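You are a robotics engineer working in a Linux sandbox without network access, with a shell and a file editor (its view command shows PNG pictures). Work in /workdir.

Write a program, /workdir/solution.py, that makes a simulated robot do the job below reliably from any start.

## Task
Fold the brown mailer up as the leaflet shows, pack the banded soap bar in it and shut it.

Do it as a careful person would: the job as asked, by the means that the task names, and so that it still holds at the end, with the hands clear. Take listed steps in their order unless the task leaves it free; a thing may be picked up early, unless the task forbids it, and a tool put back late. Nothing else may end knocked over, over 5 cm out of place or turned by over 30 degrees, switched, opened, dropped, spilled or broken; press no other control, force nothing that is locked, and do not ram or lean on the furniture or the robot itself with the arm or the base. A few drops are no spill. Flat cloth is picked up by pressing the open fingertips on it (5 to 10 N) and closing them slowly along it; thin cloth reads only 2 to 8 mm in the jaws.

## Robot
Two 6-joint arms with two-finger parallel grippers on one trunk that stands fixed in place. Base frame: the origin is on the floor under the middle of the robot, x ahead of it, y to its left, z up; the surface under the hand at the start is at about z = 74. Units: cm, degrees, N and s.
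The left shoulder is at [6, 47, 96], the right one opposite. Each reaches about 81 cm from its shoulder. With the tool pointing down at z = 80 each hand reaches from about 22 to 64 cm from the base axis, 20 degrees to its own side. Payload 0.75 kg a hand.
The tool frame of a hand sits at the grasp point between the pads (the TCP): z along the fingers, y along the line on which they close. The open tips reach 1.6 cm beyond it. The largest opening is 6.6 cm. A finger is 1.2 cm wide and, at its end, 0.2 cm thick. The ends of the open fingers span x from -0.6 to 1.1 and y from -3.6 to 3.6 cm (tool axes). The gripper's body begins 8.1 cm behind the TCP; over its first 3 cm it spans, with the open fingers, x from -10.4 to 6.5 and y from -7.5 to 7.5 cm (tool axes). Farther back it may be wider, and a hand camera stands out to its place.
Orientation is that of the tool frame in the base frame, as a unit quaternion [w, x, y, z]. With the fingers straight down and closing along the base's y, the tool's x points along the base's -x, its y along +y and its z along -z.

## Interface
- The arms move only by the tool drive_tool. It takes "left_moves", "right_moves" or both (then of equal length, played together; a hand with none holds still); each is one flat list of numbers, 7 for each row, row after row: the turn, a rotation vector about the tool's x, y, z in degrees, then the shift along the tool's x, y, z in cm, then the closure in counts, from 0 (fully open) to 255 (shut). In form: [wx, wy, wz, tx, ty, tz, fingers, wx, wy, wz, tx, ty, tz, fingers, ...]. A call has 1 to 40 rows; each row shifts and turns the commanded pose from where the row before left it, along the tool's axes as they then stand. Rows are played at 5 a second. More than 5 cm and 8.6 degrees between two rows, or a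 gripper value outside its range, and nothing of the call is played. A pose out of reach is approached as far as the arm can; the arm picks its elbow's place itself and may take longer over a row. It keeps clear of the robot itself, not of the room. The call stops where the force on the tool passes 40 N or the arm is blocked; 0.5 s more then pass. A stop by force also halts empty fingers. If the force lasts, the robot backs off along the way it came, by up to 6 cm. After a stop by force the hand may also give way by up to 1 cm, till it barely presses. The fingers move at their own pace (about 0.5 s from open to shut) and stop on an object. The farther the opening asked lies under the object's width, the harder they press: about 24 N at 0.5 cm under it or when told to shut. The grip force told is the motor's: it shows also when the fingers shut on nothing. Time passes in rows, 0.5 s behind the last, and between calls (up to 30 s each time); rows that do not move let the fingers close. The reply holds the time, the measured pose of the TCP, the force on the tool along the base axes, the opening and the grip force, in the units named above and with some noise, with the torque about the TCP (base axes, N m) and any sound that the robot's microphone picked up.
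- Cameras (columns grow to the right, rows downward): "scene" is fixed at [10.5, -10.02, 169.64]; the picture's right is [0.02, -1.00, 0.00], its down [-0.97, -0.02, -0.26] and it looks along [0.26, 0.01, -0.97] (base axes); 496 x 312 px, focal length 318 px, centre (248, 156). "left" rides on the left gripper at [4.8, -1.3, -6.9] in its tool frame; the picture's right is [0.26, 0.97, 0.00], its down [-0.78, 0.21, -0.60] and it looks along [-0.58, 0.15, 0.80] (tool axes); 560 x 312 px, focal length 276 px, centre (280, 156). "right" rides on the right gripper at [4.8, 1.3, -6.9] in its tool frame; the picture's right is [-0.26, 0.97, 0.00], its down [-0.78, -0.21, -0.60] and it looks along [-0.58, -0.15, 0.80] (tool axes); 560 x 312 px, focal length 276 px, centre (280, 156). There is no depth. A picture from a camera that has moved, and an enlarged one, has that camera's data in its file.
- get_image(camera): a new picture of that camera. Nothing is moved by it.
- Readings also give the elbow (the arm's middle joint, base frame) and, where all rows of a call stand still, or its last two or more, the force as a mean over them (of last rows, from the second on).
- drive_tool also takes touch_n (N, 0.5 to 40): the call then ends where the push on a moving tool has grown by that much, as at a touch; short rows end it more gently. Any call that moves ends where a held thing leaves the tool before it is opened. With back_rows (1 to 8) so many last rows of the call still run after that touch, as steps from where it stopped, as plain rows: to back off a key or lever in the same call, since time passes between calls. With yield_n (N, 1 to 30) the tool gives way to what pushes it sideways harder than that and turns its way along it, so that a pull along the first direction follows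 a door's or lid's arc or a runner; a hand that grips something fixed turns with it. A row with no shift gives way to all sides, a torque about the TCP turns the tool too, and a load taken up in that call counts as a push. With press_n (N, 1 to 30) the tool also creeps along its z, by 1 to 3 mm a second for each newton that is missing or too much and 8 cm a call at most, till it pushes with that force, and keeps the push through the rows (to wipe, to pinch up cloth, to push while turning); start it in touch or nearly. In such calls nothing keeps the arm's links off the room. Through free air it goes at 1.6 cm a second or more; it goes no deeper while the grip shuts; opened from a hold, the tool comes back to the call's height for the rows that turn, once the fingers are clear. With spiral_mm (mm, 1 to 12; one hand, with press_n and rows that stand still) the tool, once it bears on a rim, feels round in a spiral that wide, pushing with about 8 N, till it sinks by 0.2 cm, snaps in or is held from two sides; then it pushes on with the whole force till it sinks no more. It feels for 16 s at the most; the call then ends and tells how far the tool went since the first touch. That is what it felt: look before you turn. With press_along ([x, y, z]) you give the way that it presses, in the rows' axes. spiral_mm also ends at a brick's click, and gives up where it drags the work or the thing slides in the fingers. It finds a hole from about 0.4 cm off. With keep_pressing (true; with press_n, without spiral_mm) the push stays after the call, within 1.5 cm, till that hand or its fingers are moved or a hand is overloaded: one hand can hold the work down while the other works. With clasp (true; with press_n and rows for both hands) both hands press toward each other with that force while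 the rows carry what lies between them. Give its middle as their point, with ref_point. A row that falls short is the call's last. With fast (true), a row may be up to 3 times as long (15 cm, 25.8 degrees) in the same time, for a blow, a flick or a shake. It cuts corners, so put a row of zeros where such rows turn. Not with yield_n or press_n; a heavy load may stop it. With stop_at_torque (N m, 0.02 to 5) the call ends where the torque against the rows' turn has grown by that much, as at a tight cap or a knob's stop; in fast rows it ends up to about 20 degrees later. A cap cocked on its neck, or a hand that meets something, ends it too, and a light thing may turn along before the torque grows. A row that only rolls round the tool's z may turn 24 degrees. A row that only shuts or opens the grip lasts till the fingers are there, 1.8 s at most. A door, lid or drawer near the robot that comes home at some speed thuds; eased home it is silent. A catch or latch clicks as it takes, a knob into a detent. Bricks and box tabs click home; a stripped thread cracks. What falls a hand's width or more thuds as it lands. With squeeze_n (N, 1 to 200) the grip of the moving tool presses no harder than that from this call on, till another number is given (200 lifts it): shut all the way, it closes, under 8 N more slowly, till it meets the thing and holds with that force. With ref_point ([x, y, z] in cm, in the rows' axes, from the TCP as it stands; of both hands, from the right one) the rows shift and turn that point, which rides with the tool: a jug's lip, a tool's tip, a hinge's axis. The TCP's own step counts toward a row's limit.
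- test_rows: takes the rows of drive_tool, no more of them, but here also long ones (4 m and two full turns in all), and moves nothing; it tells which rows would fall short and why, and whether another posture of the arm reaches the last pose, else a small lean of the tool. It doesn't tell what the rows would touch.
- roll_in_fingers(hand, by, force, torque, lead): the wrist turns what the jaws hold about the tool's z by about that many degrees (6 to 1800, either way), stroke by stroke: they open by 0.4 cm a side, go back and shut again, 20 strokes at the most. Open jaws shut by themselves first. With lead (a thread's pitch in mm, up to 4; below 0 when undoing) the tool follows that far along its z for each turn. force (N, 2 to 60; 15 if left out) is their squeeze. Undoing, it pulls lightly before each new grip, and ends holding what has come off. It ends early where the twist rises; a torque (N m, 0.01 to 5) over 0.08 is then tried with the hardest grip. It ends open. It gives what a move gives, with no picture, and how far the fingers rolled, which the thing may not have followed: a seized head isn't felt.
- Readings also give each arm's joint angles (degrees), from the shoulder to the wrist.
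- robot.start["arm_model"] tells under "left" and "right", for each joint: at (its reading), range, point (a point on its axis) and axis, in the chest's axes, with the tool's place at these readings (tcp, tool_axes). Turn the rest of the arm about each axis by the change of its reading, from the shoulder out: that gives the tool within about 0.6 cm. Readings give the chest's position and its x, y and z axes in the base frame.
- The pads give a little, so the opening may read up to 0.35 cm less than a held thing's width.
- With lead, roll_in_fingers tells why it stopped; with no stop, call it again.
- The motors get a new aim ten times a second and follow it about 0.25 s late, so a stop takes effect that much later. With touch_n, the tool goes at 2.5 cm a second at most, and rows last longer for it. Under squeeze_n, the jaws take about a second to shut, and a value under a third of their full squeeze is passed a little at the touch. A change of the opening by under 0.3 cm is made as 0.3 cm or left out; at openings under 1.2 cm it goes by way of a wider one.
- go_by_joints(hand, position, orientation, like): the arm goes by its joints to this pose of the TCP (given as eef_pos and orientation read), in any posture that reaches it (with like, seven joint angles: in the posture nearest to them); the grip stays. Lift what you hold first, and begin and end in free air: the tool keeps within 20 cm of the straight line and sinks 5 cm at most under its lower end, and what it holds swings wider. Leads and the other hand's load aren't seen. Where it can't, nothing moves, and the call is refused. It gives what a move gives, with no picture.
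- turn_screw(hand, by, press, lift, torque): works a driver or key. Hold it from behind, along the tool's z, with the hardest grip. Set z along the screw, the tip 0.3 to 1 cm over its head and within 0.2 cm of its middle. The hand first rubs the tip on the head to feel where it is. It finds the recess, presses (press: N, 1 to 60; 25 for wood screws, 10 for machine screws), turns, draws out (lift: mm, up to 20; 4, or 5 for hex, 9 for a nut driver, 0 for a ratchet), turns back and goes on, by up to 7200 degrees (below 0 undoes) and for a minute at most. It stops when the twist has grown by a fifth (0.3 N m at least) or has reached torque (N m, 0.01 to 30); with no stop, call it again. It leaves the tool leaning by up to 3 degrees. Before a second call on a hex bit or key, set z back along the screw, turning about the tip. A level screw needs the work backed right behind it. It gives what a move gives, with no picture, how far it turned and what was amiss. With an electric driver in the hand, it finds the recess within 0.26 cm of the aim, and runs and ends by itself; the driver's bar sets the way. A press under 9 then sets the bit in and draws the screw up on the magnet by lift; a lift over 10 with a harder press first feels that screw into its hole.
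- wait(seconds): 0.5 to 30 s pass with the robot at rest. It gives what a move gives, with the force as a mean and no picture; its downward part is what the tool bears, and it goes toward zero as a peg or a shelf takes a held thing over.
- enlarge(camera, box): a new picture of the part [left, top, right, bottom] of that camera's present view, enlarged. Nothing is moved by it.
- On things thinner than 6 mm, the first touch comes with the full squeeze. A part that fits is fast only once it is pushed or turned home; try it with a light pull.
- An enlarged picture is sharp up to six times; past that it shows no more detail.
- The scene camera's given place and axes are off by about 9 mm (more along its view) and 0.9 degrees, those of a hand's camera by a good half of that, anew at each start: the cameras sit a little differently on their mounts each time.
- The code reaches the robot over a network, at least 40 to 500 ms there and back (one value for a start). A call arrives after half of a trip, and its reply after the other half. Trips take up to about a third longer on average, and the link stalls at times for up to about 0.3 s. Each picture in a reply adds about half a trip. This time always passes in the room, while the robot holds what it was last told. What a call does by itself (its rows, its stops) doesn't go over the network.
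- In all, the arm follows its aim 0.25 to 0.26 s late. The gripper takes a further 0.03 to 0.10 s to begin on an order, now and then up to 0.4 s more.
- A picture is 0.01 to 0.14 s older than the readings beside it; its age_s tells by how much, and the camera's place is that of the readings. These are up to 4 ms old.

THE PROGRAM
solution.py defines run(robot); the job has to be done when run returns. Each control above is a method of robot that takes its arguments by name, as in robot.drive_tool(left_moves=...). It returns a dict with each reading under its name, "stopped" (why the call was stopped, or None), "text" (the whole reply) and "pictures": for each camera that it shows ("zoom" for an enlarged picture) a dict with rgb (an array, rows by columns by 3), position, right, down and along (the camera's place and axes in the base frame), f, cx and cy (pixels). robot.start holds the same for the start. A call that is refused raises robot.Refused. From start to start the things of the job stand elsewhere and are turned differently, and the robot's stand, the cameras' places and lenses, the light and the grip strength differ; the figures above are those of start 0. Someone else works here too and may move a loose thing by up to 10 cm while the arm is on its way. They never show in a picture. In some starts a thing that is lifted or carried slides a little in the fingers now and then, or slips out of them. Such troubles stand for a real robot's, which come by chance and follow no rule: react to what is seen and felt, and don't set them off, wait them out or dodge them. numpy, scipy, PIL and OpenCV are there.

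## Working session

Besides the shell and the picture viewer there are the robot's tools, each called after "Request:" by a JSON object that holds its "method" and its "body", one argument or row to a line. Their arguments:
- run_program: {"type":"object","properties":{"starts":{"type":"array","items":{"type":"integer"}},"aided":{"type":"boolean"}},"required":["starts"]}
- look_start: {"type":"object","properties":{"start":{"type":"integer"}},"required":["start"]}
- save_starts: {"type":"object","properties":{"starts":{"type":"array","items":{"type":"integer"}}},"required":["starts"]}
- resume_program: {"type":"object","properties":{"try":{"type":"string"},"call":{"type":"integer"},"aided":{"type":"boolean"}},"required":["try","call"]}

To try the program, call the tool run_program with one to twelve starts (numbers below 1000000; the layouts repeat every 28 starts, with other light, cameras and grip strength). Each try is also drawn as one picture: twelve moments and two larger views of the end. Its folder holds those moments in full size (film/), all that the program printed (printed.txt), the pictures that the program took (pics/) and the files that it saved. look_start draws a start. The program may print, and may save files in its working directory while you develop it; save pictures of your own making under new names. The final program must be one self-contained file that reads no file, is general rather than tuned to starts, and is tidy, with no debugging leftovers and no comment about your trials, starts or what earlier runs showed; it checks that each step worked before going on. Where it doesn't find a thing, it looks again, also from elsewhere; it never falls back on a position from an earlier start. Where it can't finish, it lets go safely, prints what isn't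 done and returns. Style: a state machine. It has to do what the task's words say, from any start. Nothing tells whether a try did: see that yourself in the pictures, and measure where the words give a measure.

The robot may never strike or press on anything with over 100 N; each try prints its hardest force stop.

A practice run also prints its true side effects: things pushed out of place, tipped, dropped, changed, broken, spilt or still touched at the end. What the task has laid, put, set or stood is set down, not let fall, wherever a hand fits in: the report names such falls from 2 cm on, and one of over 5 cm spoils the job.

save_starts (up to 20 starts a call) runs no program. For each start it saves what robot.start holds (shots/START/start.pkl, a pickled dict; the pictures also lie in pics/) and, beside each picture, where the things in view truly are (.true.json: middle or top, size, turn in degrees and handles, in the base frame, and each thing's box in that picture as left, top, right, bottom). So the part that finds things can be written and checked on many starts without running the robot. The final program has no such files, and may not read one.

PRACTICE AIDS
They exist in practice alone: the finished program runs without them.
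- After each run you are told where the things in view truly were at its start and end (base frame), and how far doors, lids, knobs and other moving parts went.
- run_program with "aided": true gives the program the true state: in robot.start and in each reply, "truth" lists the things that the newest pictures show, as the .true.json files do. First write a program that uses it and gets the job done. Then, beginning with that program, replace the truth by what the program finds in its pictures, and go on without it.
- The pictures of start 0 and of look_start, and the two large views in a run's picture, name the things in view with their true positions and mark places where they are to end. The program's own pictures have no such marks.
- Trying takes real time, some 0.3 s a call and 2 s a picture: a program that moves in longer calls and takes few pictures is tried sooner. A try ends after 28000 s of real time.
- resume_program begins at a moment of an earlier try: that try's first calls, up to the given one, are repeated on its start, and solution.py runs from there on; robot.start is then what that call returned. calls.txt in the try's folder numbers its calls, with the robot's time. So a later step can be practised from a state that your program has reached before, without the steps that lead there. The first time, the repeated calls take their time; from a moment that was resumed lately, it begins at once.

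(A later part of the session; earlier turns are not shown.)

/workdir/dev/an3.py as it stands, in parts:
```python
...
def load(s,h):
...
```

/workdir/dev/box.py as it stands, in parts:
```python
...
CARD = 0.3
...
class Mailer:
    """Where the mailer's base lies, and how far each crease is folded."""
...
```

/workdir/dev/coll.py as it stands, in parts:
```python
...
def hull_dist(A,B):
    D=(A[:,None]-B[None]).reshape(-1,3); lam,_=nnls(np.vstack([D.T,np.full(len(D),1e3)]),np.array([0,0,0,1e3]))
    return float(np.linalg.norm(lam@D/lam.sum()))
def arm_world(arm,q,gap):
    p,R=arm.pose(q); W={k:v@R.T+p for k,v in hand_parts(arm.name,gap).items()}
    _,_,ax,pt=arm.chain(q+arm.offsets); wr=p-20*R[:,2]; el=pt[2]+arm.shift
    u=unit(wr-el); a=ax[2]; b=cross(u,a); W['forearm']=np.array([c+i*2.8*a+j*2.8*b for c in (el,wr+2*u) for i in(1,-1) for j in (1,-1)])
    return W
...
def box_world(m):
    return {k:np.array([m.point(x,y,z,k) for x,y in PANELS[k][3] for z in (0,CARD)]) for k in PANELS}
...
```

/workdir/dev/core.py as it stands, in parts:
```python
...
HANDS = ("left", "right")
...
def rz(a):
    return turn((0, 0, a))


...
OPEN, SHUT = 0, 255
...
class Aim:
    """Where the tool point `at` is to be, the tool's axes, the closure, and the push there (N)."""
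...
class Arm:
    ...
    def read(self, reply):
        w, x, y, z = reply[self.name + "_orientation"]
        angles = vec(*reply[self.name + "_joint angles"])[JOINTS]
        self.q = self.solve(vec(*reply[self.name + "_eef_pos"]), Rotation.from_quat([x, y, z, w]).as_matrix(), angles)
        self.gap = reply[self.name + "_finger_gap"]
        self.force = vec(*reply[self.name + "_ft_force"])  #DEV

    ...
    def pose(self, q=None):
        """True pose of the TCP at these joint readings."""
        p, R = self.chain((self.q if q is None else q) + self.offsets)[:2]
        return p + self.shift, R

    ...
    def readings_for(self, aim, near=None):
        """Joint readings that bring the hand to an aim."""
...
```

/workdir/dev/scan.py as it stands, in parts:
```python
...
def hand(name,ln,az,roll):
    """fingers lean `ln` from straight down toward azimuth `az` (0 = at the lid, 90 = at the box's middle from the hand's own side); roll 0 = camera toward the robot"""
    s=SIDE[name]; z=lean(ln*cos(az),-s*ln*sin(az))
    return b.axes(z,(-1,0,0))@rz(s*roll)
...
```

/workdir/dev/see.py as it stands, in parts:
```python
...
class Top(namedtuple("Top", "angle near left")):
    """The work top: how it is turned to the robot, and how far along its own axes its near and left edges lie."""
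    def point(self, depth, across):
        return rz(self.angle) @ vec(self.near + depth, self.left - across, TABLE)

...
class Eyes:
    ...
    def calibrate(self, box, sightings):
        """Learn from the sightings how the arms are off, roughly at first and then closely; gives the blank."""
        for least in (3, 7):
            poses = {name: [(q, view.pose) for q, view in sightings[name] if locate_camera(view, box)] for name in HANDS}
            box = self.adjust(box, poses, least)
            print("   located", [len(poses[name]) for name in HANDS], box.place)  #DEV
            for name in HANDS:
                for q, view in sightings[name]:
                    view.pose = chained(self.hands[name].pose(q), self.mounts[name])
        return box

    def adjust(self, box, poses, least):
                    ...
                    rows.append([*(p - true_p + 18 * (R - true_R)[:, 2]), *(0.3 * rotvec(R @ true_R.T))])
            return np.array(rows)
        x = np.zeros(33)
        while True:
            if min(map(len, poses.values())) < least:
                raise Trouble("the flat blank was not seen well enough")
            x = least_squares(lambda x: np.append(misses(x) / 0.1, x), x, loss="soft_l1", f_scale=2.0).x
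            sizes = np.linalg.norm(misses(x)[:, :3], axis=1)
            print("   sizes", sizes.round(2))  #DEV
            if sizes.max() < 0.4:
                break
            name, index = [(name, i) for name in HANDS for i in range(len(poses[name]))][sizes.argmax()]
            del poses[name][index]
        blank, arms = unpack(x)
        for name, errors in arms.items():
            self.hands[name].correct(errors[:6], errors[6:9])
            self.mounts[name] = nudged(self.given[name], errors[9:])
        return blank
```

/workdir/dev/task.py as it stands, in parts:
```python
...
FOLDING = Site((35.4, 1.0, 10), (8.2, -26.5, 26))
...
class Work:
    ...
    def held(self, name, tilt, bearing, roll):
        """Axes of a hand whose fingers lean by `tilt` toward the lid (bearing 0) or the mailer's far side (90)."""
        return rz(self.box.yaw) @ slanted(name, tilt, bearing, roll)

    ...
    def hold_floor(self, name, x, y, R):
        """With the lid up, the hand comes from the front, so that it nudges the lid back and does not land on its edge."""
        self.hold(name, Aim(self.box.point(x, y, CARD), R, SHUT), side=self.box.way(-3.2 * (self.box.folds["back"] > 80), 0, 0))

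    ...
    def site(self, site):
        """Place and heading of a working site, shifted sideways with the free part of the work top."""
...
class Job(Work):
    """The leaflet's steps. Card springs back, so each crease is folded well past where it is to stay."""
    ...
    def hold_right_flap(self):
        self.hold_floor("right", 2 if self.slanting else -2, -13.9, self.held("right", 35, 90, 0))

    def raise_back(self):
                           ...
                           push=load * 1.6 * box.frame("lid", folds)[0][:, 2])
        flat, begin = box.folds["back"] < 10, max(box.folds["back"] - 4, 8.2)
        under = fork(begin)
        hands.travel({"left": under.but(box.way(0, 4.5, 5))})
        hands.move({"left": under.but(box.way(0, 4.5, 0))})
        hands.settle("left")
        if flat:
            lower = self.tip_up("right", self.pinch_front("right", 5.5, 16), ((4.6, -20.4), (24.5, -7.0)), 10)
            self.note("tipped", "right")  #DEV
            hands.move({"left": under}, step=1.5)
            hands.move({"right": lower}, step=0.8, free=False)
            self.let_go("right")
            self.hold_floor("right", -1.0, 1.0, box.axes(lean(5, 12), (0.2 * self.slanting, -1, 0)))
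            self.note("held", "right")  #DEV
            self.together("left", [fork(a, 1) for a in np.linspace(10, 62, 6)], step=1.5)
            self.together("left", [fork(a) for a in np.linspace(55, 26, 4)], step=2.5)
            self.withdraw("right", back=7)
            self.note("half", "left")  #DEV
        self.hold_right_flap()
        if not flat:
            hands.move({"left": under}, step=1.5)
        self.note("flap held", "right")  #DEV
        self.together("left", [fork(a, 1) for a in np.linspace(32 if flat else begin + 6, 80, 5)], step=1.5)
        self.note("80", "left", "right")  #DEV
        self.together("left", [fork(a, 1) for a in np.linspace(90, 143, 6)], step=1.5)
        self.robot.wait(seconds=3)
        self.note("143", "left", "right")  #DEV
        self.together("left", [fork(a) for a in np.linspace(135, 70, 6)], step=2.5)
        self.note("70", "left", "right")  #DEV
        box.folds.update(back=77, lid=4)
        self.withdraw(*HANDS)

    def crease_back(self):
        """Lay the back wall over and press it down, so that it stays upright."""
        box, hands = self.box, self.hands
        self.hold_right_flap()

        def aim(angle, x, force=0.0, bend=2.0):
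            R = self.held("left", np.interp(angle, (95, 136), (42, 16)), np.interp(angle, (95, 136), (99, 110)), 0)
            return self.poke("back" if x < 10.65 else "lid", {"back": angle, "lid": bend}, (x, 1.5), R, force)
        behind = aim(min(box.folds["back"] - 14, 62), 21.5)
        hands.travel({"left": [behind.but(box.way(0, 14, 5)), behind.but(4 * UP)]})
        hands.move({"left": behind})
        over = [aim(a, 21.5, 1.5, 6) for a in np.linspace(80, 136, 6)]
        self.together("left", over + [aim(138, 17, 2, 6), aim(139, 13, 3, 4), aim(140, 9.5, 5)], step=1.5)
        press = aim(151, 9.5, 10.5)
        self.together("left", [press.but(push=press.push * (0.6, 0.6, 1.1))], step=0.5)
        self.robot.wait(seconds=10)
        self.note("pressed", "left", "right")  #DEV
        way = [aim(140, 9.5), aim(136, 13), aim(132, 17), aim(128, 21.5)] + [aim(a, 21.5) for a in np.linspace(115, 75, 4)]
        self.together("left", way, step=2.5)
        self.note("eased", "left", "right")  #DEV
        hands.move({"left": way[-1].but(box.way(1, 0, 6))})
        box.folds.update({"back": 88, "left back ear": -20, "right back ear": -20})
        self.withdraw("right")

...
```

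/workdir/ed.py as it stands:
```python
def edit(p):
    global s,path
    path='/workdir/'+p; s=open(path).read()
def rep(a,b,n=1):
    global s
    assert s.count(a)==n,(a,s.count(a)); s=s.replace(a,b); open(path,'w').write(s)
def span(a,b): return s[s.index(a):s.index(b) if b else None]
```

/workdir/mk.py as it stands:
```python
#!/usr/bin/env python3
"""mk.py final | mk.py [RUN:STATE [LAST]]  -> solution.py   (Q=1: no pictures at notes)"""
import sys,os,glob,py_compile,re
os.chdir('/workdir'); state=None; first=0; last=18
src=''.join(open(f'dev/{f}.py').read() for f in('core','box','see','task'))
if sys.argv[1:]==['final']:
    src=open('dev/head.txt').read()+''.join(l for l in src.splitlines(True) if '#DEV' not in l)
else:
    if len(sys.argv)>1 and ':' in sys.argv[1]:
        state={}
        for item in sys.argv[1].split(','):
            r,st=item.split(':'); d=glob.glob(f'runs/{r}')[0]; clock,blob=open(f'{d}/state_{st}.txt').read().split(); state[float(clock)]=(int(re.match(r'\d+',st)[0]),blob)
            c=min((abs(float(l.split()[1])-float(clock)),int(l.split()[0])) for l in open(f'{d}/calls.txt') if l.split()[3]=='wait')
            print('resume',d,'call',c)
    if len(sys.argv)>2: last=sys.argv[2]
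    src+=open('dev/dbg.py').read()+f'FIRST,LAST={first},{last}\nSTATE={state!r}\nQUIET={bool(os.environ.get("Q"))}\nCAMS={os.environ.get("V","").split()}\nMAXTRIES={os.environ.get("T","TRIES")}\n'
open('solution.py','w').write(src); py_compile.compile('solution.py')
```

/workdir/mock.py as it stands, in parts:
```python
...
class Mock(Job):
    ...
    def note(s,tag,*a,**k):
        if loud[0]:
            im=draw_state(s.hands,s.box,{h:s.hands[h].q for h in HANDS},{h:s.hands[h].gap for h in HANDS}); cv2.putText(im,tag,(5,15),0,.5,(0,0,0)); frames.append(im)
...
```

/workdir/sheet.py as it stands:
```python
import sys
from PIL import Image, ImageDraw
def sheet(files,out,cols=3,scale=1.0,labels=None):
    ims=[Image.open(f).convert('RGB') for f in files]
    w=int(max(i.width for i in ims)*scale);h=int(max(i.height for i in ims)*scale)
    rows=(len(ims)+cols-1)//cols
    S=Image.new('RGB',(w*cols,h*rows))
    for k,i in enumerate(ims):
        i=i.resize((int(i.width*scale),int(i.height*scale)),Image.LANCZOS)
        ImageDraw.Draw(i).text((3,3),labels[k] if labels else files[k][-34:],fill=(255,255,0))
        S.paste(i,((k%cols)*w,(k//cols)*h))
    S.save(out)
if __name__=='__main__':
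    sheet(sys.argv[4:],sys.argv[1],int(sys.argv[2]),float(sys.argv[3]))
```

Request:
{"method": "resume_program", "body": {
  "try": "runs/120_start99",
  "call": 114,
  "aided": true
}}

```text
start 99: the program ran to its end; ended at 402 s after 88 calls; force stops 0; side effects: none; picture: runs/122_start99/film.png
truly, at the start (base frame, cm): brown mailer middle [42.1, 7.3, 74.1], turned -63.0 degrees; banded soap bar middle [62.3, -13.3, 75.5], turned 25.0 degrees; brown mailer inside top [42.5, 7.5, 74.3], turned -63.0 degrees; brown mailer left front ear middle [30.4, 13.4, 74.1], turned to -0.0 degrees (shut 90.0, open 0.0); brown mailer left outer wall middle [36.9, 17.7, 74.1], turned to -0.0 degrees (shut 90.0, open 0.0); brown mailer left wall top middle [35.5, 20.4, 74.1], turned to -0.0 degrees (shut 90.0, open 0.0); brown mailer front wall middle [35.1, 3.8, 74.1], turned to 0.0 degrees (shut 90.0, open 0.0); brown mailer left inner wall middle [34.1, 23.1, 74.1], turned to -0.0 degrees (shut 90.0, open 0.0); brown mailer left back ear middle [44.2, 20.4, 74.1], turned to 0.0 degrees (shut 90.0, open 0.0); brown mailer right front ear middle [40.1, -5.8, 74.1], turned to -0.0 degrees (shut 90.0, open 0.0); brown mailer back wall middle [49.2, 10.9, 74.1], turned to -0.0 degrees (shut 90.0, open 0.0); brown mailer right outer wall middle [47.4, -3.0, 74.1], turned to -0.0 degrees (shut 90.0, open 0.0); brown mailer right wall top middle [48.8, -5.8, 74.1], turned to -0.0 degrees (shut 90.0, open 0.0); brown mailer right inner wall middle [50.2, -8.4, 74.1], turned to -0.0 degrees (shut 90.0, open 0.0); brown mailer left lid wing middle [51.7, 23.1, 74.1], turned to 0.0 degrees (shut 90.0, open 0.0); brown mailer lid middle [56.1, 14.4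, 74.1], turned to -0.0 degrees (shut 90.0, open 0.0)
truly, at the end (base frame, cm): brown mailer middle [40.7, 4.5, 74.2], turned -62.0 degrees; banded soap bar middle [62.3, -13.3, 75.5], turned 25.0 degrees; brown mailer inside top [41.0, 4.7, 74.3], turned -62.0 degrees; brown mailer left lid wing middle [41.0, 15.6, 84.7], turned to 1.2 degrees (shut 90.0, open 0.0); brown mailer right front ear middle [40.7, -7.6, 76.7], turned to -0.4 degrees (shut 90.0, open 0.0); brown mailer tuck flap middle [46.0, 7.3, 92.0], turned to -6.7 degrees (shut 90.0, open 0.0); brown mailer left inner wall middle [32.4, 20.1, 74.2], turned to -0.0 degrees (shut 90.0, open 0.0); brown mailer left back ear middle [40.7, 16.6, 76.7], turned to -11.3 degrees (shut 90.0, open 0.0); brown mailer right lid wing middle [50.4, -1.2, 84.7], turned to -11.8 degrees (shut 90.0, open 0.0); brown mailer left wall top middle [33.8, 17.5, 74.2], turned to 0.0 degrees (shut 90.0, open 0.0); brown mailer front wall middle [35.7, 1.9, 76.8], turned to 80.7 degrees (shut 90.0, open 0.0); brown mailer left front ear middle [30.7, 11.4, 76.7], turned to -0.5 degrees (shut 90.0, open 0.0); brown mailer lid middle [45.6, 7.1, 84.6], turned to 1.4 degrees (shut 90.0, open 0.0); brown mailer left outer wall middle [35.3, 14.8, 74.2], turned to 0.1 degrees (shut 90.0, open 0.0); brown mailer right outer wall middle [46.1, -5.8, 74.2], turned to -0.0 degrees (shut 90.0, open 0.0); brown mailer right wall top middle [47.5, -8.5, 74.2], turned to 0.9 degrees (shut 90.0, open 0.0)
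truly, parts that move: brown mailer left front ear turns from 90 (shut) to 0 (open) degrees: -0 at the start, -13.2 to -0 on the way, -0.5 at the end; brown mailer left outer wall turns from 90 (shut) to 0 (open) degrees: -0 at the start, -0 to 0.9 on the way, 0.1 at the end; brown mailer left wall top turns from 90 (shut) to 0 (open) degrees: -0 at the start, -0 to 0.1 on the way, 0 at the end; brown mailer front wall turns from 90 (shut) to 0 (open) degrees: 0 at the start, 0 to 141.1 on the way, 80.7 at the end; brown mailer left inner wall turns from 90 (shut) to 0 (open) degrees: -0 at the start, -0 to -0 on the way, -0 at the end; brown mailer left back ear turns from 90 (shut) to 0 (open) degrees: 0 at the start, -26 to 0.1 on the way, -11.3 at the end; brown mailer right front ear turns from 90 (shut) to 0 (open) degrees: -0 at the start, -13.2 to -0 on the way, -0.4 at the end; brown mailer back wall turns from 90 (shut) to 0 (open) degrees: -0 at the start, -0 to 147.2 on the way, 87.3 at the end
```

```bash
cd /workdir && for d in runs/121_* runs/122_*; do grep -v confirm $d/out.txt | cut -c1-230; done
```

```text
== 3 raise the back wall 
  .5 tipped r miss [-0.1 -0.1 -0.2] F [-7 -9 -3] gap 0.17 | [ 0.2 -0.2 -0.9] TILT 12 front=88
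  .6 held r miss [ 0.2 -0.1  0. ] F [ 9 14 10] gap 0.0 | [ 0.2 -0.5 -0.9]  back=4 front=80 lid=4
  .7 half l miss [ 0.1 -0.   0.2] F [ 4  0 -4] gap 6.6 | [ 0.1 -0.8 -1.9]  back=26 front=80
  .8 flap held r miss [ 0.2 -0.3 -0.1] F [13 13 13] gap 0.0 | [ 0.1 -0.8 -1.9]  back=26 front=80
  .9 80 l miss [-0.1 -0.2  0. ] F [ 8 -3 -2] gap 6.6 r miss [ 0.2 -0.3 -0.1] F [-5  1 18] gap 0.0 | [ 0.  -0.9 -0.9] TILT 3 back=81 front=79 lid=8 Ro=3
  .10 143 l miss [ 0.  -1.   1.2] F [ 5 -9  5] gap 6.6 q [ 50  21 118 108  29 -61] dq [ 0.8 -0.6 -1.2 -0.3 -0.  -1.1] r miss [ 0.5 -0.8 -0. ] F [10  9 18] gap 0.0 q [ 33  61  54  30  62 -11] dq [ 0.7 -0.8 -0.4 -5.8 -0.4  0.4] | [-
  .11 70 l miss [0.2 0.1 0.1] F [ 0 -1 -2] gap 6.6 r miss [ 0.5 -0.8 -0.1] F [10  8 16] gap 0.0 q [ 33  60  54  30  62 -11] dq [ 0.8 -0.9 -0.1 -5.9 -0.6  0.5] | [-2.6 -4.  15.1]  back=112 front=79 Rw=-5 tuck=-10
[12] look 296s [37.4 -0.4 38.8] fit 0.88 back=70 front=81 | off [-0.   0.  -0.1]  tuck+10 Rw+9
== 4 crease the back wall 
[13] look 328s [41.4  4.9 26.6] fit 0.88 back=67 front=80 | off [0.  0.  0.7]  tuck+10 Rw+9
  .14 pressed l miss [-1.5 -2.   1.5] F [-5  2 18] gap 0.0 q [45 43 78 17 48 58] dq [ 2.4 -1.2 -0.7  0.5  0.9  0.4] r miss [ 0.2 -0.4 -0.1] F [11 11 14] gap 0.0 | [-0.  -0.1 -0.7]  back=151 front=74 Lbe=-38 lid=7 Rbe=-38 Rw=-11 tu
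  .15 eased l miss [-0.   0.3 -0.1] F [-5  4 -1] gap 0.0 r miss [ 0.1 -0.5 -0.1] F [ 0  4 14] gap 0.0 | [-0.4 -0.4  0.3]  back=90 front=74 Lbe=-18 lid=6 Rbe=-18 Rw=-11 tuck=-8
   !! 383.8 {'heard': 'thud'}
[16] look 384s [28.2 -3.4 15.1] fit 0.15 back=109 front=91 lid=10 Rbe=15 | off [-10.5   8.1  -8.8] TILT 122 front+17 back+22 tuck+8 Lbe+18 Rbe+32 Rw+11
[17] look 388s [ 33.9  -0.1 -21.4] fit 0.00 back=110 front=80 Lbe=65 lid=30 Rbe=20 | off [ -4.8  11.4 -45.3] TILT 122 
[18] look 394s [  28.3   -2.2 -138.2] fit 0.02 back=100 front=80 Lbe=-20 lid=5 | off [ -10.5    9.3 -162. ] TILT 122 
END Lost('the mailer is not seen standing on the table') Traceback (most recent call last):
  File "solution.py", line 1897, in run
    work_through(job,agenda)
    ~~~~~~~~~~~~^^^^^^^^^^^^
  File "solution.py", line 1799, in work_through
    if attempt(job, state, tries[state.task]):
       ~~~~~~~^^^^^^^^^^^^^^^^^^^^^^^^^^^^^^^
  File "solution.py", line 1780, in attempt
    job.look(*state.parts)
    ~~~~~~~~^^^^^^^^^^^^^^
  File "solution.py", line 966, in look
    raise Lost("the mailer is not seen standing on the table")
<run_path>.Lost: the mailer is not seen standing on the table

RESULT 4 394s
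== 3 raise the back wall 
  .5 tipped r miss [-0.1 -0.1 -0.3] F [ 6  7 -1] gap 0.18 | [ 0.2 -0.3 -1.2] TILT 11 front=88
  .6 held r miss [0.  0.  0.1] F [ 1  4 13] gap 0.0 | [ 0.3 -0.4 -1.2]  back=4 front=81 lid=3
  .7 half l miss [ 0.1  0.  -0.1] F [-3  1 -1] gap 6.59 | [ 0.3 -0.8 -2.2]  back=26 front=81
  .8 flap held r miss [ 0.  -0.1 -0. ] F [ 6  9 15] gap 0.0 | [ 0.3 -0.8 -2.2]  back=26 front=81
  .9 80 l miss [-0.1 -0.1 -0.1] F [ 3 -1 -2] gap 6.59 r miss [ 0.  -0.2 -0. ] F [-6  1 18] gap 0.0 | [ 0.2 -0.9 -2.2] TILT 3 back=82 front=81 lid=8 Ro=3
  .10 143 l miss [-0.2 -0.6  0.7] F [ 1 -4  5] gap 6.59 q [ 50  21 118 103  32 -59] dq [ 0.6 -0.5 -0.6 -0.6  0.3 -1.4] r miss [ 0.5 -0.9 -0. ] F [-6 -1 20] gap 0.0 q [ 31  60  54  35  64 -10] dq [ 0.8 -1.1 -0.1 -6.4 -0.6  0.2] | [
  .11 70 l miss [0.2 0.2 0. ] F [ 0  1 -1] gap 6.59 r miss [ 0.5 -0.9 -0. ] F [ 6  6 18] gap 0.0 q [ 32  60  54  35  63 -10] dq [ 0.9 -1.2  0.2 -6.5 -0.8  0.4] | [-2.5 -4.3 16.8]  back=113 front=80 tuck=-10
[12] look 310s [36.8 -1.6 41.6] fit 0.79 back=69 front=80 | off [-0.  -0.   0.4]  tuck+10 Rw+9
== 4 crease the back wall 
[13] look 340s [42.   4.5 26. ] fit 0.89 back=68 front=81 | off [ 0.   0.  -0.1]  tuck+10 Rw+9
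  .14 pressed l miss [-0.6 -1.2  1.1] F [-1  2 13] gap 0.0 q [44 44 77 13 51 60] dq [ 1.2 -0.8 -0.7  0.5  0.6  0.4] r miss [ 0.1 -0.4 -0. ] F [-6  1 18] gap 0.0 | [-0.1 -0.3  0.1]  back=147 front=81 Lbe=-26 Rbe=-26 Rw=-15
  .15 eased l miss [-0.   0.1  0.1] F [-8  4 -1] gap 0.0 r miss [ 0.1 -0.4 -0. ] F [-3  2 16] gap 0.0 | [-0.4 -0.5  1.1]  back=119 front=81 Lbe=-11 Rbe=-11 Rw=-15 tuck=-7
[16] look 398s [41.6  3.8 27.1] fit 0.87 back=88 front=81 Lbe=-11 Rbe=-10 | off [-0. -0. -0.]  tuck+7 Rw+12
RESULT 5 402s
```

```bash
cd /workdir && grep -h " 143 " runs/121_*/out.txt runs/122_*/out.txt | sed 's/.*|//' ; python3 sheet.py /tmp/s.png 3 0.8 runs/121_start111/v_009* runs/121_start111/v_010* runs/121_start111/v_011* runs/121_start111/v_014* runs/121_start111/v_015* runs/122_start99/v_015*
```

```text
 [-2.6 -4.1 15.1] TILT 1 back=132 front=79 Ro=-4 Rt=3 Rw=-11 tuck=-24
 [-2.5 -4.3 16.8]  back=132 front=80 Lw=7 Rw=-17 tuck=-24
```

View /tmp/s.png

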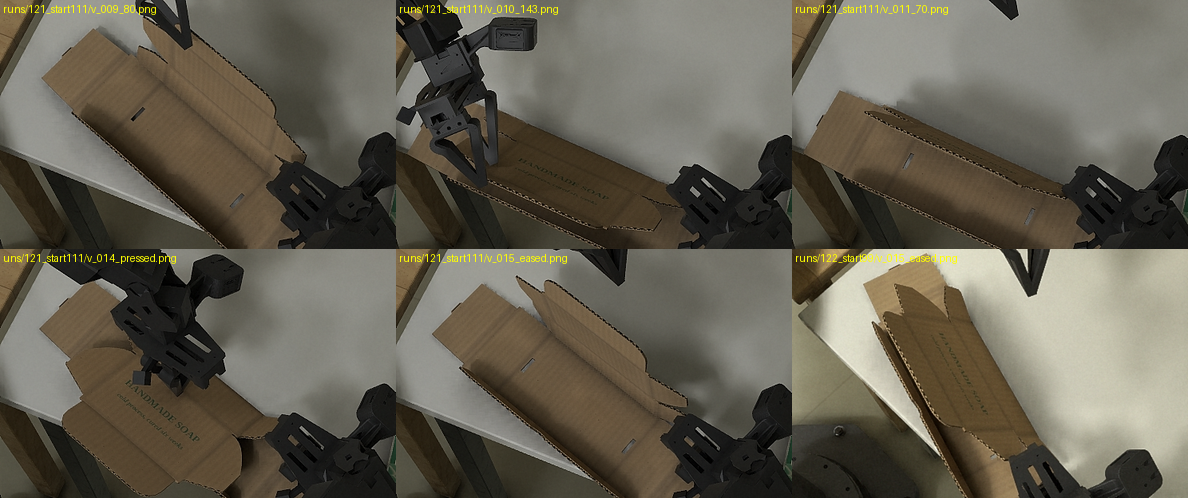

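```bash
cd /workdir && sed -n 31,51p dev/coll.py && cat > dev/holdscan.py <<'EOF'
import sys,pickle,itertools
exec(''.join(open(f'/workdir/dev/{f}.py').read() for f in('core','box','see','task','coll')))
np.set_printoptions(precision=1,suppress=True,linewidth=200)
class Rob:
    start=pickle.load(open('/workdir/shots/5/start.pkl','rb'))
job=Job(Rob()); H=job.hands; A=H['right']
def case(slant,x,y,tilt,bearing,roll):
    job.eyes.top=Top(45,24.5,-1.4) if slant else Top(0,19.5,23.5); A.stretch=56.3 if slant else 58.3
    box=job.box=Mailer(*job.site(FOLDING),{'front':80}); R=job.held('right',tilt,bearing,roll)
    aim=Aim(box.point(x,y,CARD),R,SHUT); q=A.readings_for(aim); W=arm_world(A,q,0); best={}
    for back in range(60,156,5):
        box.folds.update(back=back,lid=6); B=box_world(box)
        for k in('right wing','right back ear','lid','tuck','right front ear'):
            for p in W:
                d=hull_dist(W[p],B[k])
                if d<best.get(k,(9,))[0]: best[k]=(round(d,1),p,back)
    low=min(v[:,2].min() for k,v in W.items() if 'finger' not in k)-74
    z=A.pose(q)[1][:,2]@rz(box.yaw)
    print(slant,(x,y,tilt,bearing,roll),'z',z,'q',q.round().astype(int),'low %.1f'%low,{k.split(' ',1)[-1]:v for k,v in best.items() if v[0]<3})
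for a in eval(sys.argv[1]): case(*a)
EOF
python3 dev/holdscan.py "[(0,-2,-13.9,35,90,0),(1,2,-13.9,35,90,0),(1,2,-13.9,42,90,0),(1,2,-15.6,35,90,0),(1,2,-15.6,42,90,0),(1,0,-15.6,40,80,0),(1,0,-14,45,70,0),(1,0,-14,45,70,-30),(1,0,-14,45,70,30),(1,0,-14,45,70,60),(1,0,-14,45,70,90),(0,-2,-14.2,37,90,0),(0,-2,-15.6,35,90,0)]"
```

```text
    for h in moving:
        for k,A in W[h].items():
            for n,C in {**ROOM,**extra}.items():
                if n=='table':
                    if not k.startswith('finger'): out[f'{h[0]}.{k}/table']=A[:,2].min()-TABLE
                else: test(f'{h[0]}.{k}/{n}',A,C)
            for n,C in B.items():
                if C[:,2].max()>TABLE+0.5: test(f'{h[0]}.{k}/{n}',A,C)
    for k,A in W['left'].items():
        for n,C in W['right'].items(): test(f'l.{k}/r.{n}',A,C)
    return out
def draw_state(H,m,qs,gaps,extra={},size=420):
    objs=[(v,(150,150,150)) for k,v in ROOM.items() if k!='table']+[(v,(60,200,60)) for v in extra.values()]+[(v,(60,120,190)) for v in box_world(m).values()]
    for h,c in (('left',(200,60,40)),('right',(40,40,200))): objs+=[(v,c) for v in arm_world(H[h],qs[h],gaps[h]).values()]
    ims=[]; c0=m.centre+[3,0,10]; sc=size/64
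    for u,v in (((0,-1,0),(-1,0,0)),((0,-1,0),(0,0,-1)),((1,0,0),(0,0,-1))):
        im=np.full((size,size,3),255,np.uint8); Mx=np.array([u,v],float).T
        if v[2]: cv2.line(im,(0,int(size/2+10*sc)),(size,int(size/2+10*sc)),(0,0,0),1)
        for A,c in objs: cv2.polylines(im,[cv2.convexHull(((A-c0)@Mx*sc+size/2).astype(np.int32))],True,c,1,cv2.LINE_AA)
        ims.append(im if not v[2] else im[int(size*.2):int(size*.7)])
    return np.hstack([ims[0],np.vstack(ims[1:])[:size]])
0 (-2, -13.9, 35, 90, 0) z [ 0.   0.6 -0.8] q [ 34  36 110  63  36 -30] low 3.7 {'wing': (0.8, 'rail', 110), 'back ear': (2.4, 'finger+1', 155), 'front ear': (2.5, 'finger+1', 155)}
1 (2, -13.9, 35, 90, 0) z [ 0.   0.6 -0.8] q [ 31  61  54  39  64 -12] low 3.6 {'wing': (0.7, 'rail', 105), 'back ear': (0.6, 'finger+1', 155)}
1 (2, -13.9, 42, 90, 0) z [ 0.1  0.7 -0.7] q [ 29  63  54  47  65 -18] low 2.2 {'wing': (2.2, 'rail', 110), 'back ear': (0.7, 'finger+1', 155)}
1 (2, -15.6, 35, 90, 0) z [ 0.   0.6 -0.8] q [ 29  61  54  39  65 -14] low 3.6 {'wing': (2.4, 'rail', 105), 'back ear': (2.2, 'finger+1', 155)}
1 (2, -15.6, 42, 90, 0) z [ 0.   0.7 -0.7] q [ 27  63  54  47  67 -19] low 2.2 {'back ear': (2.3, 'finger+1', 155)}
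1 (0, -15.6, 40, 80, 0) z [ 0.1  0.6 -0.8] q [ 28  55  69  49  57 -24] low 2.5 {'back ear': (2.6, 'finger+1', 155)}
1 (0, -14, 45, 70, 0) z [ 0.2  0.7 -0.7] q [ 29  53  79  62  48 -35] low 1.4 {'wing': (2.5, 'rail', 120), 'back ear': (1.4, 'finger+1', 155)}
1 (0, -14, 45, 70, -30) z [ 0.2  0.7 -0.7] q [29 53 79 62 48 -6] low 1.2 {'wing': (2.6, 'cam', 135), 'back ear': (1.8, 'finger+1', 155)}
1 (0, -14, 45, 70, 30) z [ 0.2  0.7 -0.7] q [ 29  52  79  62  48 -65] low 2.1 {'wing': (2.3, 'rail', 120), 'back ear': (1.4, 'finger+1', 155)}
1 (0, -14, 45, 70, 60) z [ 0.2  0.7 -0.7] q [ 29  52  80  62  47 -95] low 1.9 {'wing': (2.3, 'finger+1', 135), 'back ear': (1.4, 'finger-1', 155)}
1 (0, -14, 45, 70, 90) z [ 0.2  0.7 -0.7] q [  29   52   81   63   47 -126] low 1.4 {'wing': (2.2, 'finger+1', 145), 'back ear': (1.5, 'finger-1', 155)}
0 (-2, -14.2, 37, 90, 0) z [ 0.   0.6 -0.8] q [ 33  36 111  67  37 -34] low 3.3 {'wing': (1.5, 'rail', 110), 'back ear': (2.6, 'finger+1', 155), 'front ear': (2.6, 'finger+1', 155)}
0 (-2, -15.6, 35, 90, 0) z [ 0.   0.6 -0.8] q [ 32  35 112  63  37 -32] low 3.7 {'wing': (2.5, 'rail', 110)}
```

```bash
cd /workdir && python3 - <<'EOF'
exec(open('/workdir/ed.py').read()); edit('dev/task.py')
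rep('''        self.hold_floor("right", 2 if self.slanting else -2, -13.9, self.held("right", 35, 90, 0))
''','''        """Hold the blank down so far out that the lid's wing swings past the hand."""
        self.hold_floor("right", 1.0, -16.3, self.held("right", 34, 90, 0))
''')
EOF
python3 dev/holdscan.py "[(0,1,-16.3,34,90,0),(1,1,-16.3,34,90,0)]"; ./mk.py 120_start111:3,120_start99:3,120_start67:3 4
```

```text
0 (1, -16.3, 34, 90, 0) z [ 0.   0.6 -0.8] q [ 30  38 105  56  39 -26] low 3.9 {}
1 (1, -16.3, 34, 90, 0) z [ 0.   0.6 -0.8] q [ 29  61  55  37  67 -13] low 3.9 {}
resume runs/120_start111 call (0.0, 122)
resume runs/120_start99 call (0.0, 114)
resume runs/120_start67 call (0.0, 144)
```

Request:
{"method": "resume_program", "body": {
  "try": "runs/120_start111",
  "call": 122,
  "aided": true
}}

```text
start 111: the program ran to its end; ended at 354 s after 76 calls; force stops 0; side effects: none; picture: runs/123_start111/film.png
truly, at the start (base frame, cm): brown mailer middle [39.6, 7.7, 74.1], turned -55.0 degrees; banded soap bar middle [64.4, -12.0, 75.5], turned -128.0 degrees; brown mailer inside top [40.0, 7.9, 74.3], turned -55.0 degrees; brown mailer left outer wall middle [33.0, 17.2, 74.1], turned to -0.0 degrees (shut 90.0, open 0.0); brown mailer left wall top middle [31.2, 19.8, 74.1], turned to -0.0 degrees (shut 90.0, open 0.0); brown mailer left front ear middle [27.1, 12.1, 74.1], turned to -0.0 degrees (shut 90.0, open 0.0); brown mailer left inner wall middle [29.5, 22.2, 74.1], turned to -0.0 degrees (shut 90.0, open 0.0); brown mailer left back ear middle [39.9, 20.9, 74.1], turned to 0.0 degrees (shut 90.0, open 0.0); brown mailer front wall middle [33.2, 3.2, 74.1], turned to 0.0 degrees (shut 90.0, open 0.0);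 brown mailer back wall middle [46.1, 12.2, 74.1], turned to -0.0 degrees (shut 90.0, open 0.0); brown mailer left lid wing middle [47.0, 24.6, 74.1], turned to 0.0 degrees (shut 90.0, open 0.0); brown mailer lid middle [52.5, 16.6, 74.1], turned to -0.0 degrees (shut 90.0, open 0.0); brown mailer right front ear middle [39.4, -5.5, 74.1], turned to -0.0 degrees (shut 90.0, open 0.0); brown mailer right outer wall middle [46.2, -1.8, 74.1], turned to -0.0 degrees (shut 90.0, open 0.0); brown mailer right back ear middle [52.1, 3.3, 74.1], turned to 0.0 degrees (shut 90.0, open 0.0); brown mailer right wall top middle [48.0, -4.4, 74.1], turned to -0.0 degrees (shut 90.0, open 0.0)
truly, at the end (base frame, cm): brown mailer middle [41.4, 3.5, 74.2], turned -65.0 degrees; banded soap bar middle [64.4, -12.0, 75.5], turned -128.0 degrees; brown mailer inside top [41.8, 3.7, 74.3], turned -65.0 degrees; brown mailer left lid wing middle [41.1, 14.0, 84.6], turned to -0.0 degrees (shut 90.0, open 0.0); brown mailer tuck flap middle [44.1, 4.8, 91.8], turned to 0.8 degrees (shut 90.0, open 0.0); brown mailer right front ear middle [40.3, -8.9, 76.5], turned to -0.7 degrees (shut 90.0, open 0.0); brown mailer right lid wing middle [49.4, -3.5, 84.6], turned to -0.0 degrees (shut 90.0, open 0.0); brown mailer left inner wall middle [33.9, 19.5, 74.2], turned to -0.0 degrees (shut 90.0, open 0.0); brown mailer front wall middle [35.7, 0.8, 76.6], turned to 63.4 degrees (shut 90.0, open 0.0); brown mailer lid middle [45.2, 5.3, 84.6], turned to 7.7 degrees (shut 90.0, open 0.0); brown mailer left wall top middle [35.1, 16.8, 74.2], turned to 0.1 degrees (shut 90.0, open 0.0); brown mailer left back ear middle [42.2, 15.6, 76.8], turned to -21.6 degrees (shut 90.0, open 0.0);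 brown mailer left front ear middle [31.1, 10.5, 76.5], turned to -0.7 degrees (shut 90.0, open 0.0); brown mailer left outer wall middle [36.5, 14.0, 74.2], turned to 0.1 degrees (shut 90.0, open 0.0); brown mailer right outer wall middle [46.4, -7.0, 74.2], turned to -0.0 degrees (shut 90.0, open 0.0); brown mailer right wall top middle [47.7, -9.8, 74.2], turned to -0.1 degrees (shut 90.0, open 0.0)
truly, parts that move: brown mailer left outer wall turns from 90 (shut) to 0 (open) degrees: -0 at the start, -0 to 0.1 on the way, 0.1 at the end; brown mailer left wall top turns from 90 (shut) to 0 (open) degrees: -0 at the start, -0 to 0.1 on the way, 0.1 at the end; brown mailer left front ear turns from 90 (shut) to 0 (open) degrees: -0 at the start, -0.7 to -0 on the way, -0.7 at the end; brown mailer left inner wall turns from 90 (shut) to 0 (open) degrees: -0 at the start, -0.1 to -0 on the way, -0 at the end; brown mailer left back ear turns from 90 (shut) to 0 (open) degrees: 0 at the start, -45.3 to 0.1 on the way, -21.6 at the end; brown mailer front wall turns from 90 (shut) to 0 (open) degrees: 0 at the start, 0 to 90 on the way, 63.4 at the end; brown mailer back wall turns from 90 (shut) to 0 (open) degrees: -0 at the start, -0 to 152.7 on the way, 91.6 at the end; brown mailer left lid wing turns from 90 (shut) to 0 (open) degrees: 0 at the start, 0 to 0 on the way, -0 at the end
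```

Request:
{"method": "resume_program", "body": {
  "try": "runs/120_start67",
  "call": 144,
  "aided": true
}}

```text
start 67: the program ran to its end; ended at 492 s after 69 calls; force stops 0; side effects: none; picture: runs/124_start67/film.png
truly, at the start (base frame, cm): brown mailer middle [35.5, -3.7, 74.1], turned -120.0 degrees; banded soap bar middle [39.2, -31.0, 75.5], turned 34.0 degrees; brown mailer inside top [35.8, -3.9, 74.3], turned -120.0 degrees; brown mailer left front ear middle [34.1, 9.4, 74.1], turned to -0.0 degrees (shut 90.0, open 0.0); brown mailer left outer wall middle [41.3, 6.3, 74.1], turned to -0.0 degrees (shut 90.0, open 0.0); brown mailer front wall middle [28.7, 0.2, 74.1], turned to 0.0 degrees (shut 90.0, open 0.0); brown mailer left wall top middle [42.8, 9.0, 74.1], turned to -0.0 degrees (shut 90.0, open 0.0); brown mailer left inner wall middle [44.3, 11.6, 74.1], turned to -0.0 degrees (shut 90.0, open 0.0); brown mailer left back ear middle [47.6, 1.7, 74.1], turned to 0.0 degrees (shut 90.0, open 0.0); brown mailer back wall middle [42.3, -7.7, 74.1], turned to -0.0 degrees (shut 90.0, open 0.0); guest soap middle [38.8, -42.0, 76.7], turned -88.0 degrees; guest soap middle [44.8, -42.0, 76.7], turned -93.0 degrees; brown mailer right front ear middle [23.4, -9.1, 74.1], turned to -0.0 degrees (shut 90.0, open 0.0); brown mailer right outer wall middle [29.7, -13.8, 74.1], turned to -0.0 degrees (shut 90.0, open 0.0); guest soap middle [26.8, -42.0, 76.7], turned -87.0 degrees; brown mailer left lid wing middle [53.9, -3.2, 74.1], turned to 0.0 degrees (shut 90.0, open 0.0)
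truly, at the end (base frame, cm): brown mailer middle [36.2, -2.9, 74.2], turned -81.0 degrees; banded soap bar middle [39.2, -31.0, 75.5], turned 34.0 degrees; brown mailer inside top [36.6, -2.9, 74.3], turned -81.0 degrees; brown mailer left lid wing middle [39.5, 7.4, 84.7], turned to 0.0 degrees (shut 90.0, open 0.0); brown mailer right lid wing middle [42.4, -11.8, 84.7], turned to 0.9 degrees (shut 90.0, open 0.0); brown mailer tuck flap middle [40.3, -2.3, 92.0], turned to 1.1 degrees (shut 90.0, open 0.0); brown mailer left front ear middle [28.9, 6.8, 76.7], turned to -0.8 degrees (shut 90.0, open 0.0); brown mailer right front ear middle [32.2, -14.4, 76.7], turned to -0.8 degrees (shut 90.0, open 0.0); brown mailer left inner wall middle [33.5, 14.5, 74.2], turned to -0.0 degrees (shut 90.0, open 0.0); brown mailer left wall top middle [34.0, 11.6, 74.2], turned to 0.0 degrees (shut 90.0, open 0.0); brown mailer left back ear middle [40.3, 8.5, 76.7], turned to -13.9 degrees (shut 90.0, open 0.0); brown mailer left outer wall middle [34.4, 8.5, 74.2], turned to 0.0 degrees (shut 90.0, open 0.0); brown mailer lid middle [41.0, -2.2, 84.6], turned to 6.2 degrees (shut 90.0, open 0.0); brown mailer right inner wall middle [38.9, -20.4, 74.1], turned to 0.1 degrees (shut 90.0, open 0.0); brown mailer right wall top middle [38.4, -17.5, 74.2], turned to -0.1 degrees (shut 90.0, open 0.0); brown mailer right outer wall middle [37.9, -14.4, 74.2], turned to 0.0 degrees (shut 90.0, open 0.0)
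truly, parts that move: brown mailer left front ear turns from 90 (shut) to 0 (open) degrees: -0 at the start, -7.1 to -0 on the way, -0.8 at the end; brown mailer left outer wall turns from 90 (shut) to 0 (open) degrees: -0 at the start, -0 to 0.5 on the way, 0 at the end; brown mailer front wall turns from 90 (shut) to 0 (open) degrees: 0 at the start, 0 to 138.2 on the way, 78.3 at the end; brown mailer left wall top turns from 90 (shut) to 0 (open) degrees: -0 at the start, -0 to -0 on the way, 0 at the end; brown mailer left inner wall turns from 90 (shut) to 0 (open) degrees: -0 at the start, -0 to -0 on the way, -0 at the end; brown mailer left back ear turns from 90 (shut) to 0 (open) degrees: 0 at the start, -29.6 to 0.1 on the way, -13.9 at the end; brown mailer back wall turns from 90 (shut) to 0 (open) degrees: -0 at the start, -0 to 148.7 on the way, 88.9 at the end; brown mailer right front ear turns from 90 (shut) to 0 (open) degrees: -0 at the start, -7.1 to -0 on the way, -0.8 at the end
```

```bash
cd /workdir && for d in runs/123_* runs/124_*; do grep -v confirm $d/out.txt | sed -E 's/ q \[[^]]*\] dq \[[^]]*\]//g; s/ gap [0-9.]+//g' | cut -c1-200; done
```

```text
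== 3 raise the back wall 
  .5 tipped r miss [-0.   0.1  0.2] F [4 6 1] | [ 0.2  0.  -0.9] TILT 12 front=87
  .6 held r miss [ 0.  -0.2  0. ] F [ 1  2 11] | [ 0.3 -0.3 -1.9]  back=4 front=80 lid=3
  .7 half l miss [0.1 0.3 0.1] F [-1  0 -1] | [ 0.3 -0.4 -1.9]  back=26 front=80
  .8 flap held r miss [ 0.3 -0.2 -0.1] F [14 12 14] | [ 0.3 -0.4 -1.9]  back=26 front=80
  .9 80 l miss [-0.2 -0.3 -0.1] F [ 9 -4 -2] r miss [ 0.2 -0.3 -0.1] F [-4  0 16] | [ 0.1 -0.6 -0.9] TILT 4 back=82 front=80 lid=8
  .10 143 l miss [ 0.4  0.  -0.1] F [ 4 -3 -1] r miss [ 0.2 -0.3 -0.1] F [-3  3 16] | [ 0.1 -0.6 -0.9]  back=138 front=80 lid=16 Rbe=-4
  .11 70 l miss [ 0.2  0.  -0. ] F [ 2 -1 -1] r miss [ 0.3 -0.3 -0.1] F [12 11 13] | [ 0.1 -0.6 -0.9]  back=77 front=80 lid=5
[12] look 295s [41.5  4.  25.3] fit 0.95 back=76 front=80 lid=6 | off [ 0.1 -0.   0.4]  
== 4 crease the back wall 
  .13 pressed l miss [-1.8 -2.3  1.7] F [-12   8  20] r miss [ 0.1 -0.2 -0.1] F [ 0  4 17] | [-0.1 -0.1 -0.4]  back=153 front=60 Lbe=-45 lid=10 Rbe=-45
  .14 eased l miss [-0.1  0.   0.1] F [-9  6 -2] r miss [ 0.  -0.3 -0.1] F [ 1  4 16] | [-0.2 -0.2  0.6]  back=92 front=63 Lbe=-22 lid=8 Rbe=-22
[15] look 351s [41.4  3.7 25.5] fit 0.96 back=91 front=63 Lbe=-21 lid=9 Rbe=-21 | off [ 0.1 -0.   0.6]  
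RESULT 5 354s
== 3 raise the back wall 
  .7 tipped r miss [ 0.  -0.1 -0.4] F [ 6  8 -2] | [ 0.1 -0.3  0.3] TILT 10 front=88
  .8 held r miss [ 0.1 -0.1  0.2] F [ 0  1 12] | [ 0.1 -0.2 -0.7]  back=4 front=80 lid=3
  .9 half l miss [ 0.  -0.   0.1] F [ 2 -2  0] | [-0.1 -0.4 -0.7]  back=27 front=80
  .10 flap held r miss [-0.  -0.1 -0. ] F [ 1  4 15] | [ 0.  -0.4 -0.7]  back=26 front=80
  .11 80 l miss [-0.2 -0.2 -0.2] F [ 7 -5 -2] r miss [-0.  -0.1 -0. ] F [ 1  5 16] | [-0.1 -0.4 -0.7] TILT 4 back=82 front=80 lid=8
  .12 143 l miss [ 0.1  0.1 -0.1] F [ 1  0 -2] r miss [-0.  -0.1 -0. ] F [ 2  5 17] | [-0.1 -0.4 -0.7]  back=138 front=80 lid=17 Rbe=-4
  .13 70 l miss [ 0.1  0.1 -0.1] F [-5  3 -2] r miss [-0.  -0.1 -0. ] F [ 1  5 14] | [-0.1 -0.4 -0.7]  back=79 front=80 lid=6
[14] look 425s [36.2 -2.7  8.1] fit 0.98 back=78 front=80 lid=7 | off [0.  0.  0.1]  
== 4 crease the back wall 
  .15 pressed l miss [-1.2 -1.5  1.2] F [ 6 -8 14] r miss [ 0.2 -0.2 -0. ] F [-5  2 16] | [ 0.1 -0.  -0.1]  back=149 front=78 Lbe=-30 lid=9 Rbe=-30
  .16 eased l miss [ 0.1 -0.   0.1] F [ 3 -1 -1] r miss [ 0.1 -0.2 -0. ] F [ 2  4 16] | [-0.3 -0.1  0.9]  back=89 front=78 Lbe=-14 lid=6 Rbe=-14
[17] look 487s [35.9 -3.   8.6] fit 0.94 back=90 front=78 Lbe=-15 lid=5 Rbe=-15 | off [ 0.   0.  -0.4]  
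RESULT 5 492s
```

```bash
cd /workdir && python3 - <<'EOF'
exec(open('/workdir/ed.py').read()); edit('dev/task.py')
for t in ('''            self.note("tipped", "right")  #DEV
''','''            self.note("held", "right")  #DEV
''','''        self.note("flap held", "right")  #DEV
''','''        self.note("80", "left", "right")  #DEV
''','''        self.note("70", "left", "right")  #DEV
''','''        self.note("eased", "left", "right")  #DEV
''','''            print("   sizes", sizes.round(2))  #DEV
'''):
    if t in s: rep(t,'')
edit('dev/see.py')
rep('''            print("   sizes", sizes.round(2))  #DEV
''','')
rep('''            print("   located", [len(poses[name]) for name in HANDS], box.place)  #DEV
''','')
EOF
./mk.py 123_start111:5
```

```text
resume runs/123_start111 call (0.0, 198)
```

Request:
{"method": "resume_program", "body": {
  "try": "runs/123_start111",
  "call": 198,
  "aided": true
}}

```text
start 111: the program ran to its end; ended at 1097 s after 438 calls; force stops 0; side effects: order soap on the floor; picture: runs/125_start111/film.png
truly, at the start (base frame, cm): brown mailer middle [39.6, 7.7, 74.1], turned -55.0 degrees; banded soap bar middle [64.4, -12.0, 75.5], turned -128.0 degrees; brown mailer inside top [40.0, 7.9, 74.3], turned -55.0 degrees; brown mailer left outer wall middle [33.0, 17.2, 74.1], turned to -0.0 degrees (shut 90.0, open 0.0); brown mailer left wall top middle [31.2, 19.8, 74.1], turned to -0.0 degrees (shut 90.0, open 0.0); brown mailer left front ear middle [27.1, 12.1, 74.1], turned to -0.0 degrees (shut 90.0, open 0.0); brown mailer left inner wall middle [29.5, 22.2, 74.1], turned to -0.0 degrees (shut 90.0, open 0.0); brown mailer left back ear middle [39.9, 20.9, 74.1], turned to 0.0 degrees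 (shut 90.0, open 0.0); brown mailer front wall middle [33.2, 3.2, 74.1], turned to 0.0 degrees (shut 90.0, open 0.0); brown mailer back wall middle [46.1, 12.2, 74.1], turned to -0.0 degrees (shut 90.0, open 0.0); brown mailer left lid wing middle [47.0, 24.6, 74.1], turned to 0.0 degrees (shut 90.0, open 0.0); brown mailer lid middle [52.5, 16.6, 74.1], turned to -0.0 degrees (shut 90.0, open 0.0); brown mailer right front ear middle [39.4, -5.5, 74.1], turned to -0.0 degrees (shut 90.0, open 0.0); brown mailer right outer wall middle [46.2, -1.8, 74.1], turned to -0.0 degrees (shut 90.0, open 0.0); brown mailer right back ear middle [52.1, 3.3, 74.1], turned to 0.0 degrees (shut 90.0, open 0.0); brown mailer right wall top middle [48.0, -4.4, 74.1], turned to -0.0 degrees (shut 90.0, open 0.0)
truly, at the end (base frame, cm): brown mailer middle [35.9, 8.5, 74.1], turned -97.0 degrees; banded soap bar middle [39.8, 21.3, 2.5], turned -84.0 degrees; brown mailer inside top [36.3, 8.5, 74.3], turned -97.0 degrees; brown mailer right lid wing middle [43.2, -2.2, 83.4], turned to -0.0 degrees (shut 90.0, open 0.0); brown mailer left wall top middle [37.0, 17.0, 79.7], turned to 81.2 degrees (shut 90.0, open 0.0); brown mailer right wall top middle [34.8, 0.1, 79.7], turned to 81.2 degrees (shut 90.0, open 0.0); brown mailer left lid wing middle [45.7, 17.0, 83.4], turned to -0.0 degrees (shut 90.0, open 0.0); brown mailer left front ear middle [34.1, 17.3, 76.8], turned to 89.4 degrees (shut 90.0, open 0.0); brown mailer left outer wall middle [37.1, 17.3, 76.9], turned to 89.5 degrees (shut 90.0, open 0.0); brown mailer left inner wall middle [37.0, 16.6, 77.1], turned to 98.0 degrees (shut 90.0, open 0.0); brown mailer right outer wall middle [34.8, -0.3, 76.9], turned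 to 89.5 degrees (shut 90.0, open 0.0); brown mailer right inner wall middle [34.9, 0.4, 77.1], turned to 98.0 degrees (shut 90.0, open 0.0); brown mailer left back ear middle [39.9, 16.6, 76.8], turned to 89.4 degrees (shut 90.0, open 0.0); brown mailer tuck flap middle [49.2, 6.8, 88.9], turned to 0.6 degrees (shut 90.0, open 0.0); brown mailer lid middle [44.4, 7.4, 83.4], turned to -41.3 degrees (shut 90.0, open 0.0); brown mailer front wall middle [30.8, 9.2, 76.9], turned to 89.7 degrees (shut 90.0, open 0.0)
truly, parts that move: brown mailer left outer wall turns from 90 (shut) to 0 (open) degrees: -0 at the start, -0 to 90.5 on the way, 89.5 at the end; brown mailer left wall top turns from 90 (shut) to 0 (open) degrees: -0 at the start, -0 to 97.9 on the way, 81.2 at the end; brown mailer left front ear turns from 90 (shut) to 0 (open) degrees: -0 at the start, -0.7 to 146.4 on the way, 89.4 at the end; brown mailer left inner wall turns from 90 (shut) to 0 (open) degrees: -0 at the start, -0.1 to 110.9 on the way, 98 at the end; brown mailer left back ear turns from 90 (shut) to 0 (open) degrees: 0 at the start, -45.3 to 140.6 on the way, 89.4 at the end; brown mailer front wall turns from 90 (shut) to 0 (open) degrees: 0 at the start, 0 to 90 on the way, 89.7 at the end; brown mailer back wall turns from 90 (shut) to 0 (open) degrees: -0 at the start, -0 to 152.7 on the way, 89.4 at the end; brown mailer left lid wing turns from 90 (shut) to 0 (open) degrees: 0 at the start, 0 to 0 on the way, -0 at the end
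pack the soap bar: the soap bar is not in sight
pack the soap bar: the soap bar is not in sight
pack the soap bar: the soap bar is not in sight
pack the soap bar: the soap bar is not in sight
pack the soap bar: the soap bar is not in sight
pack the soap bar: the soap bar is not in sight
```

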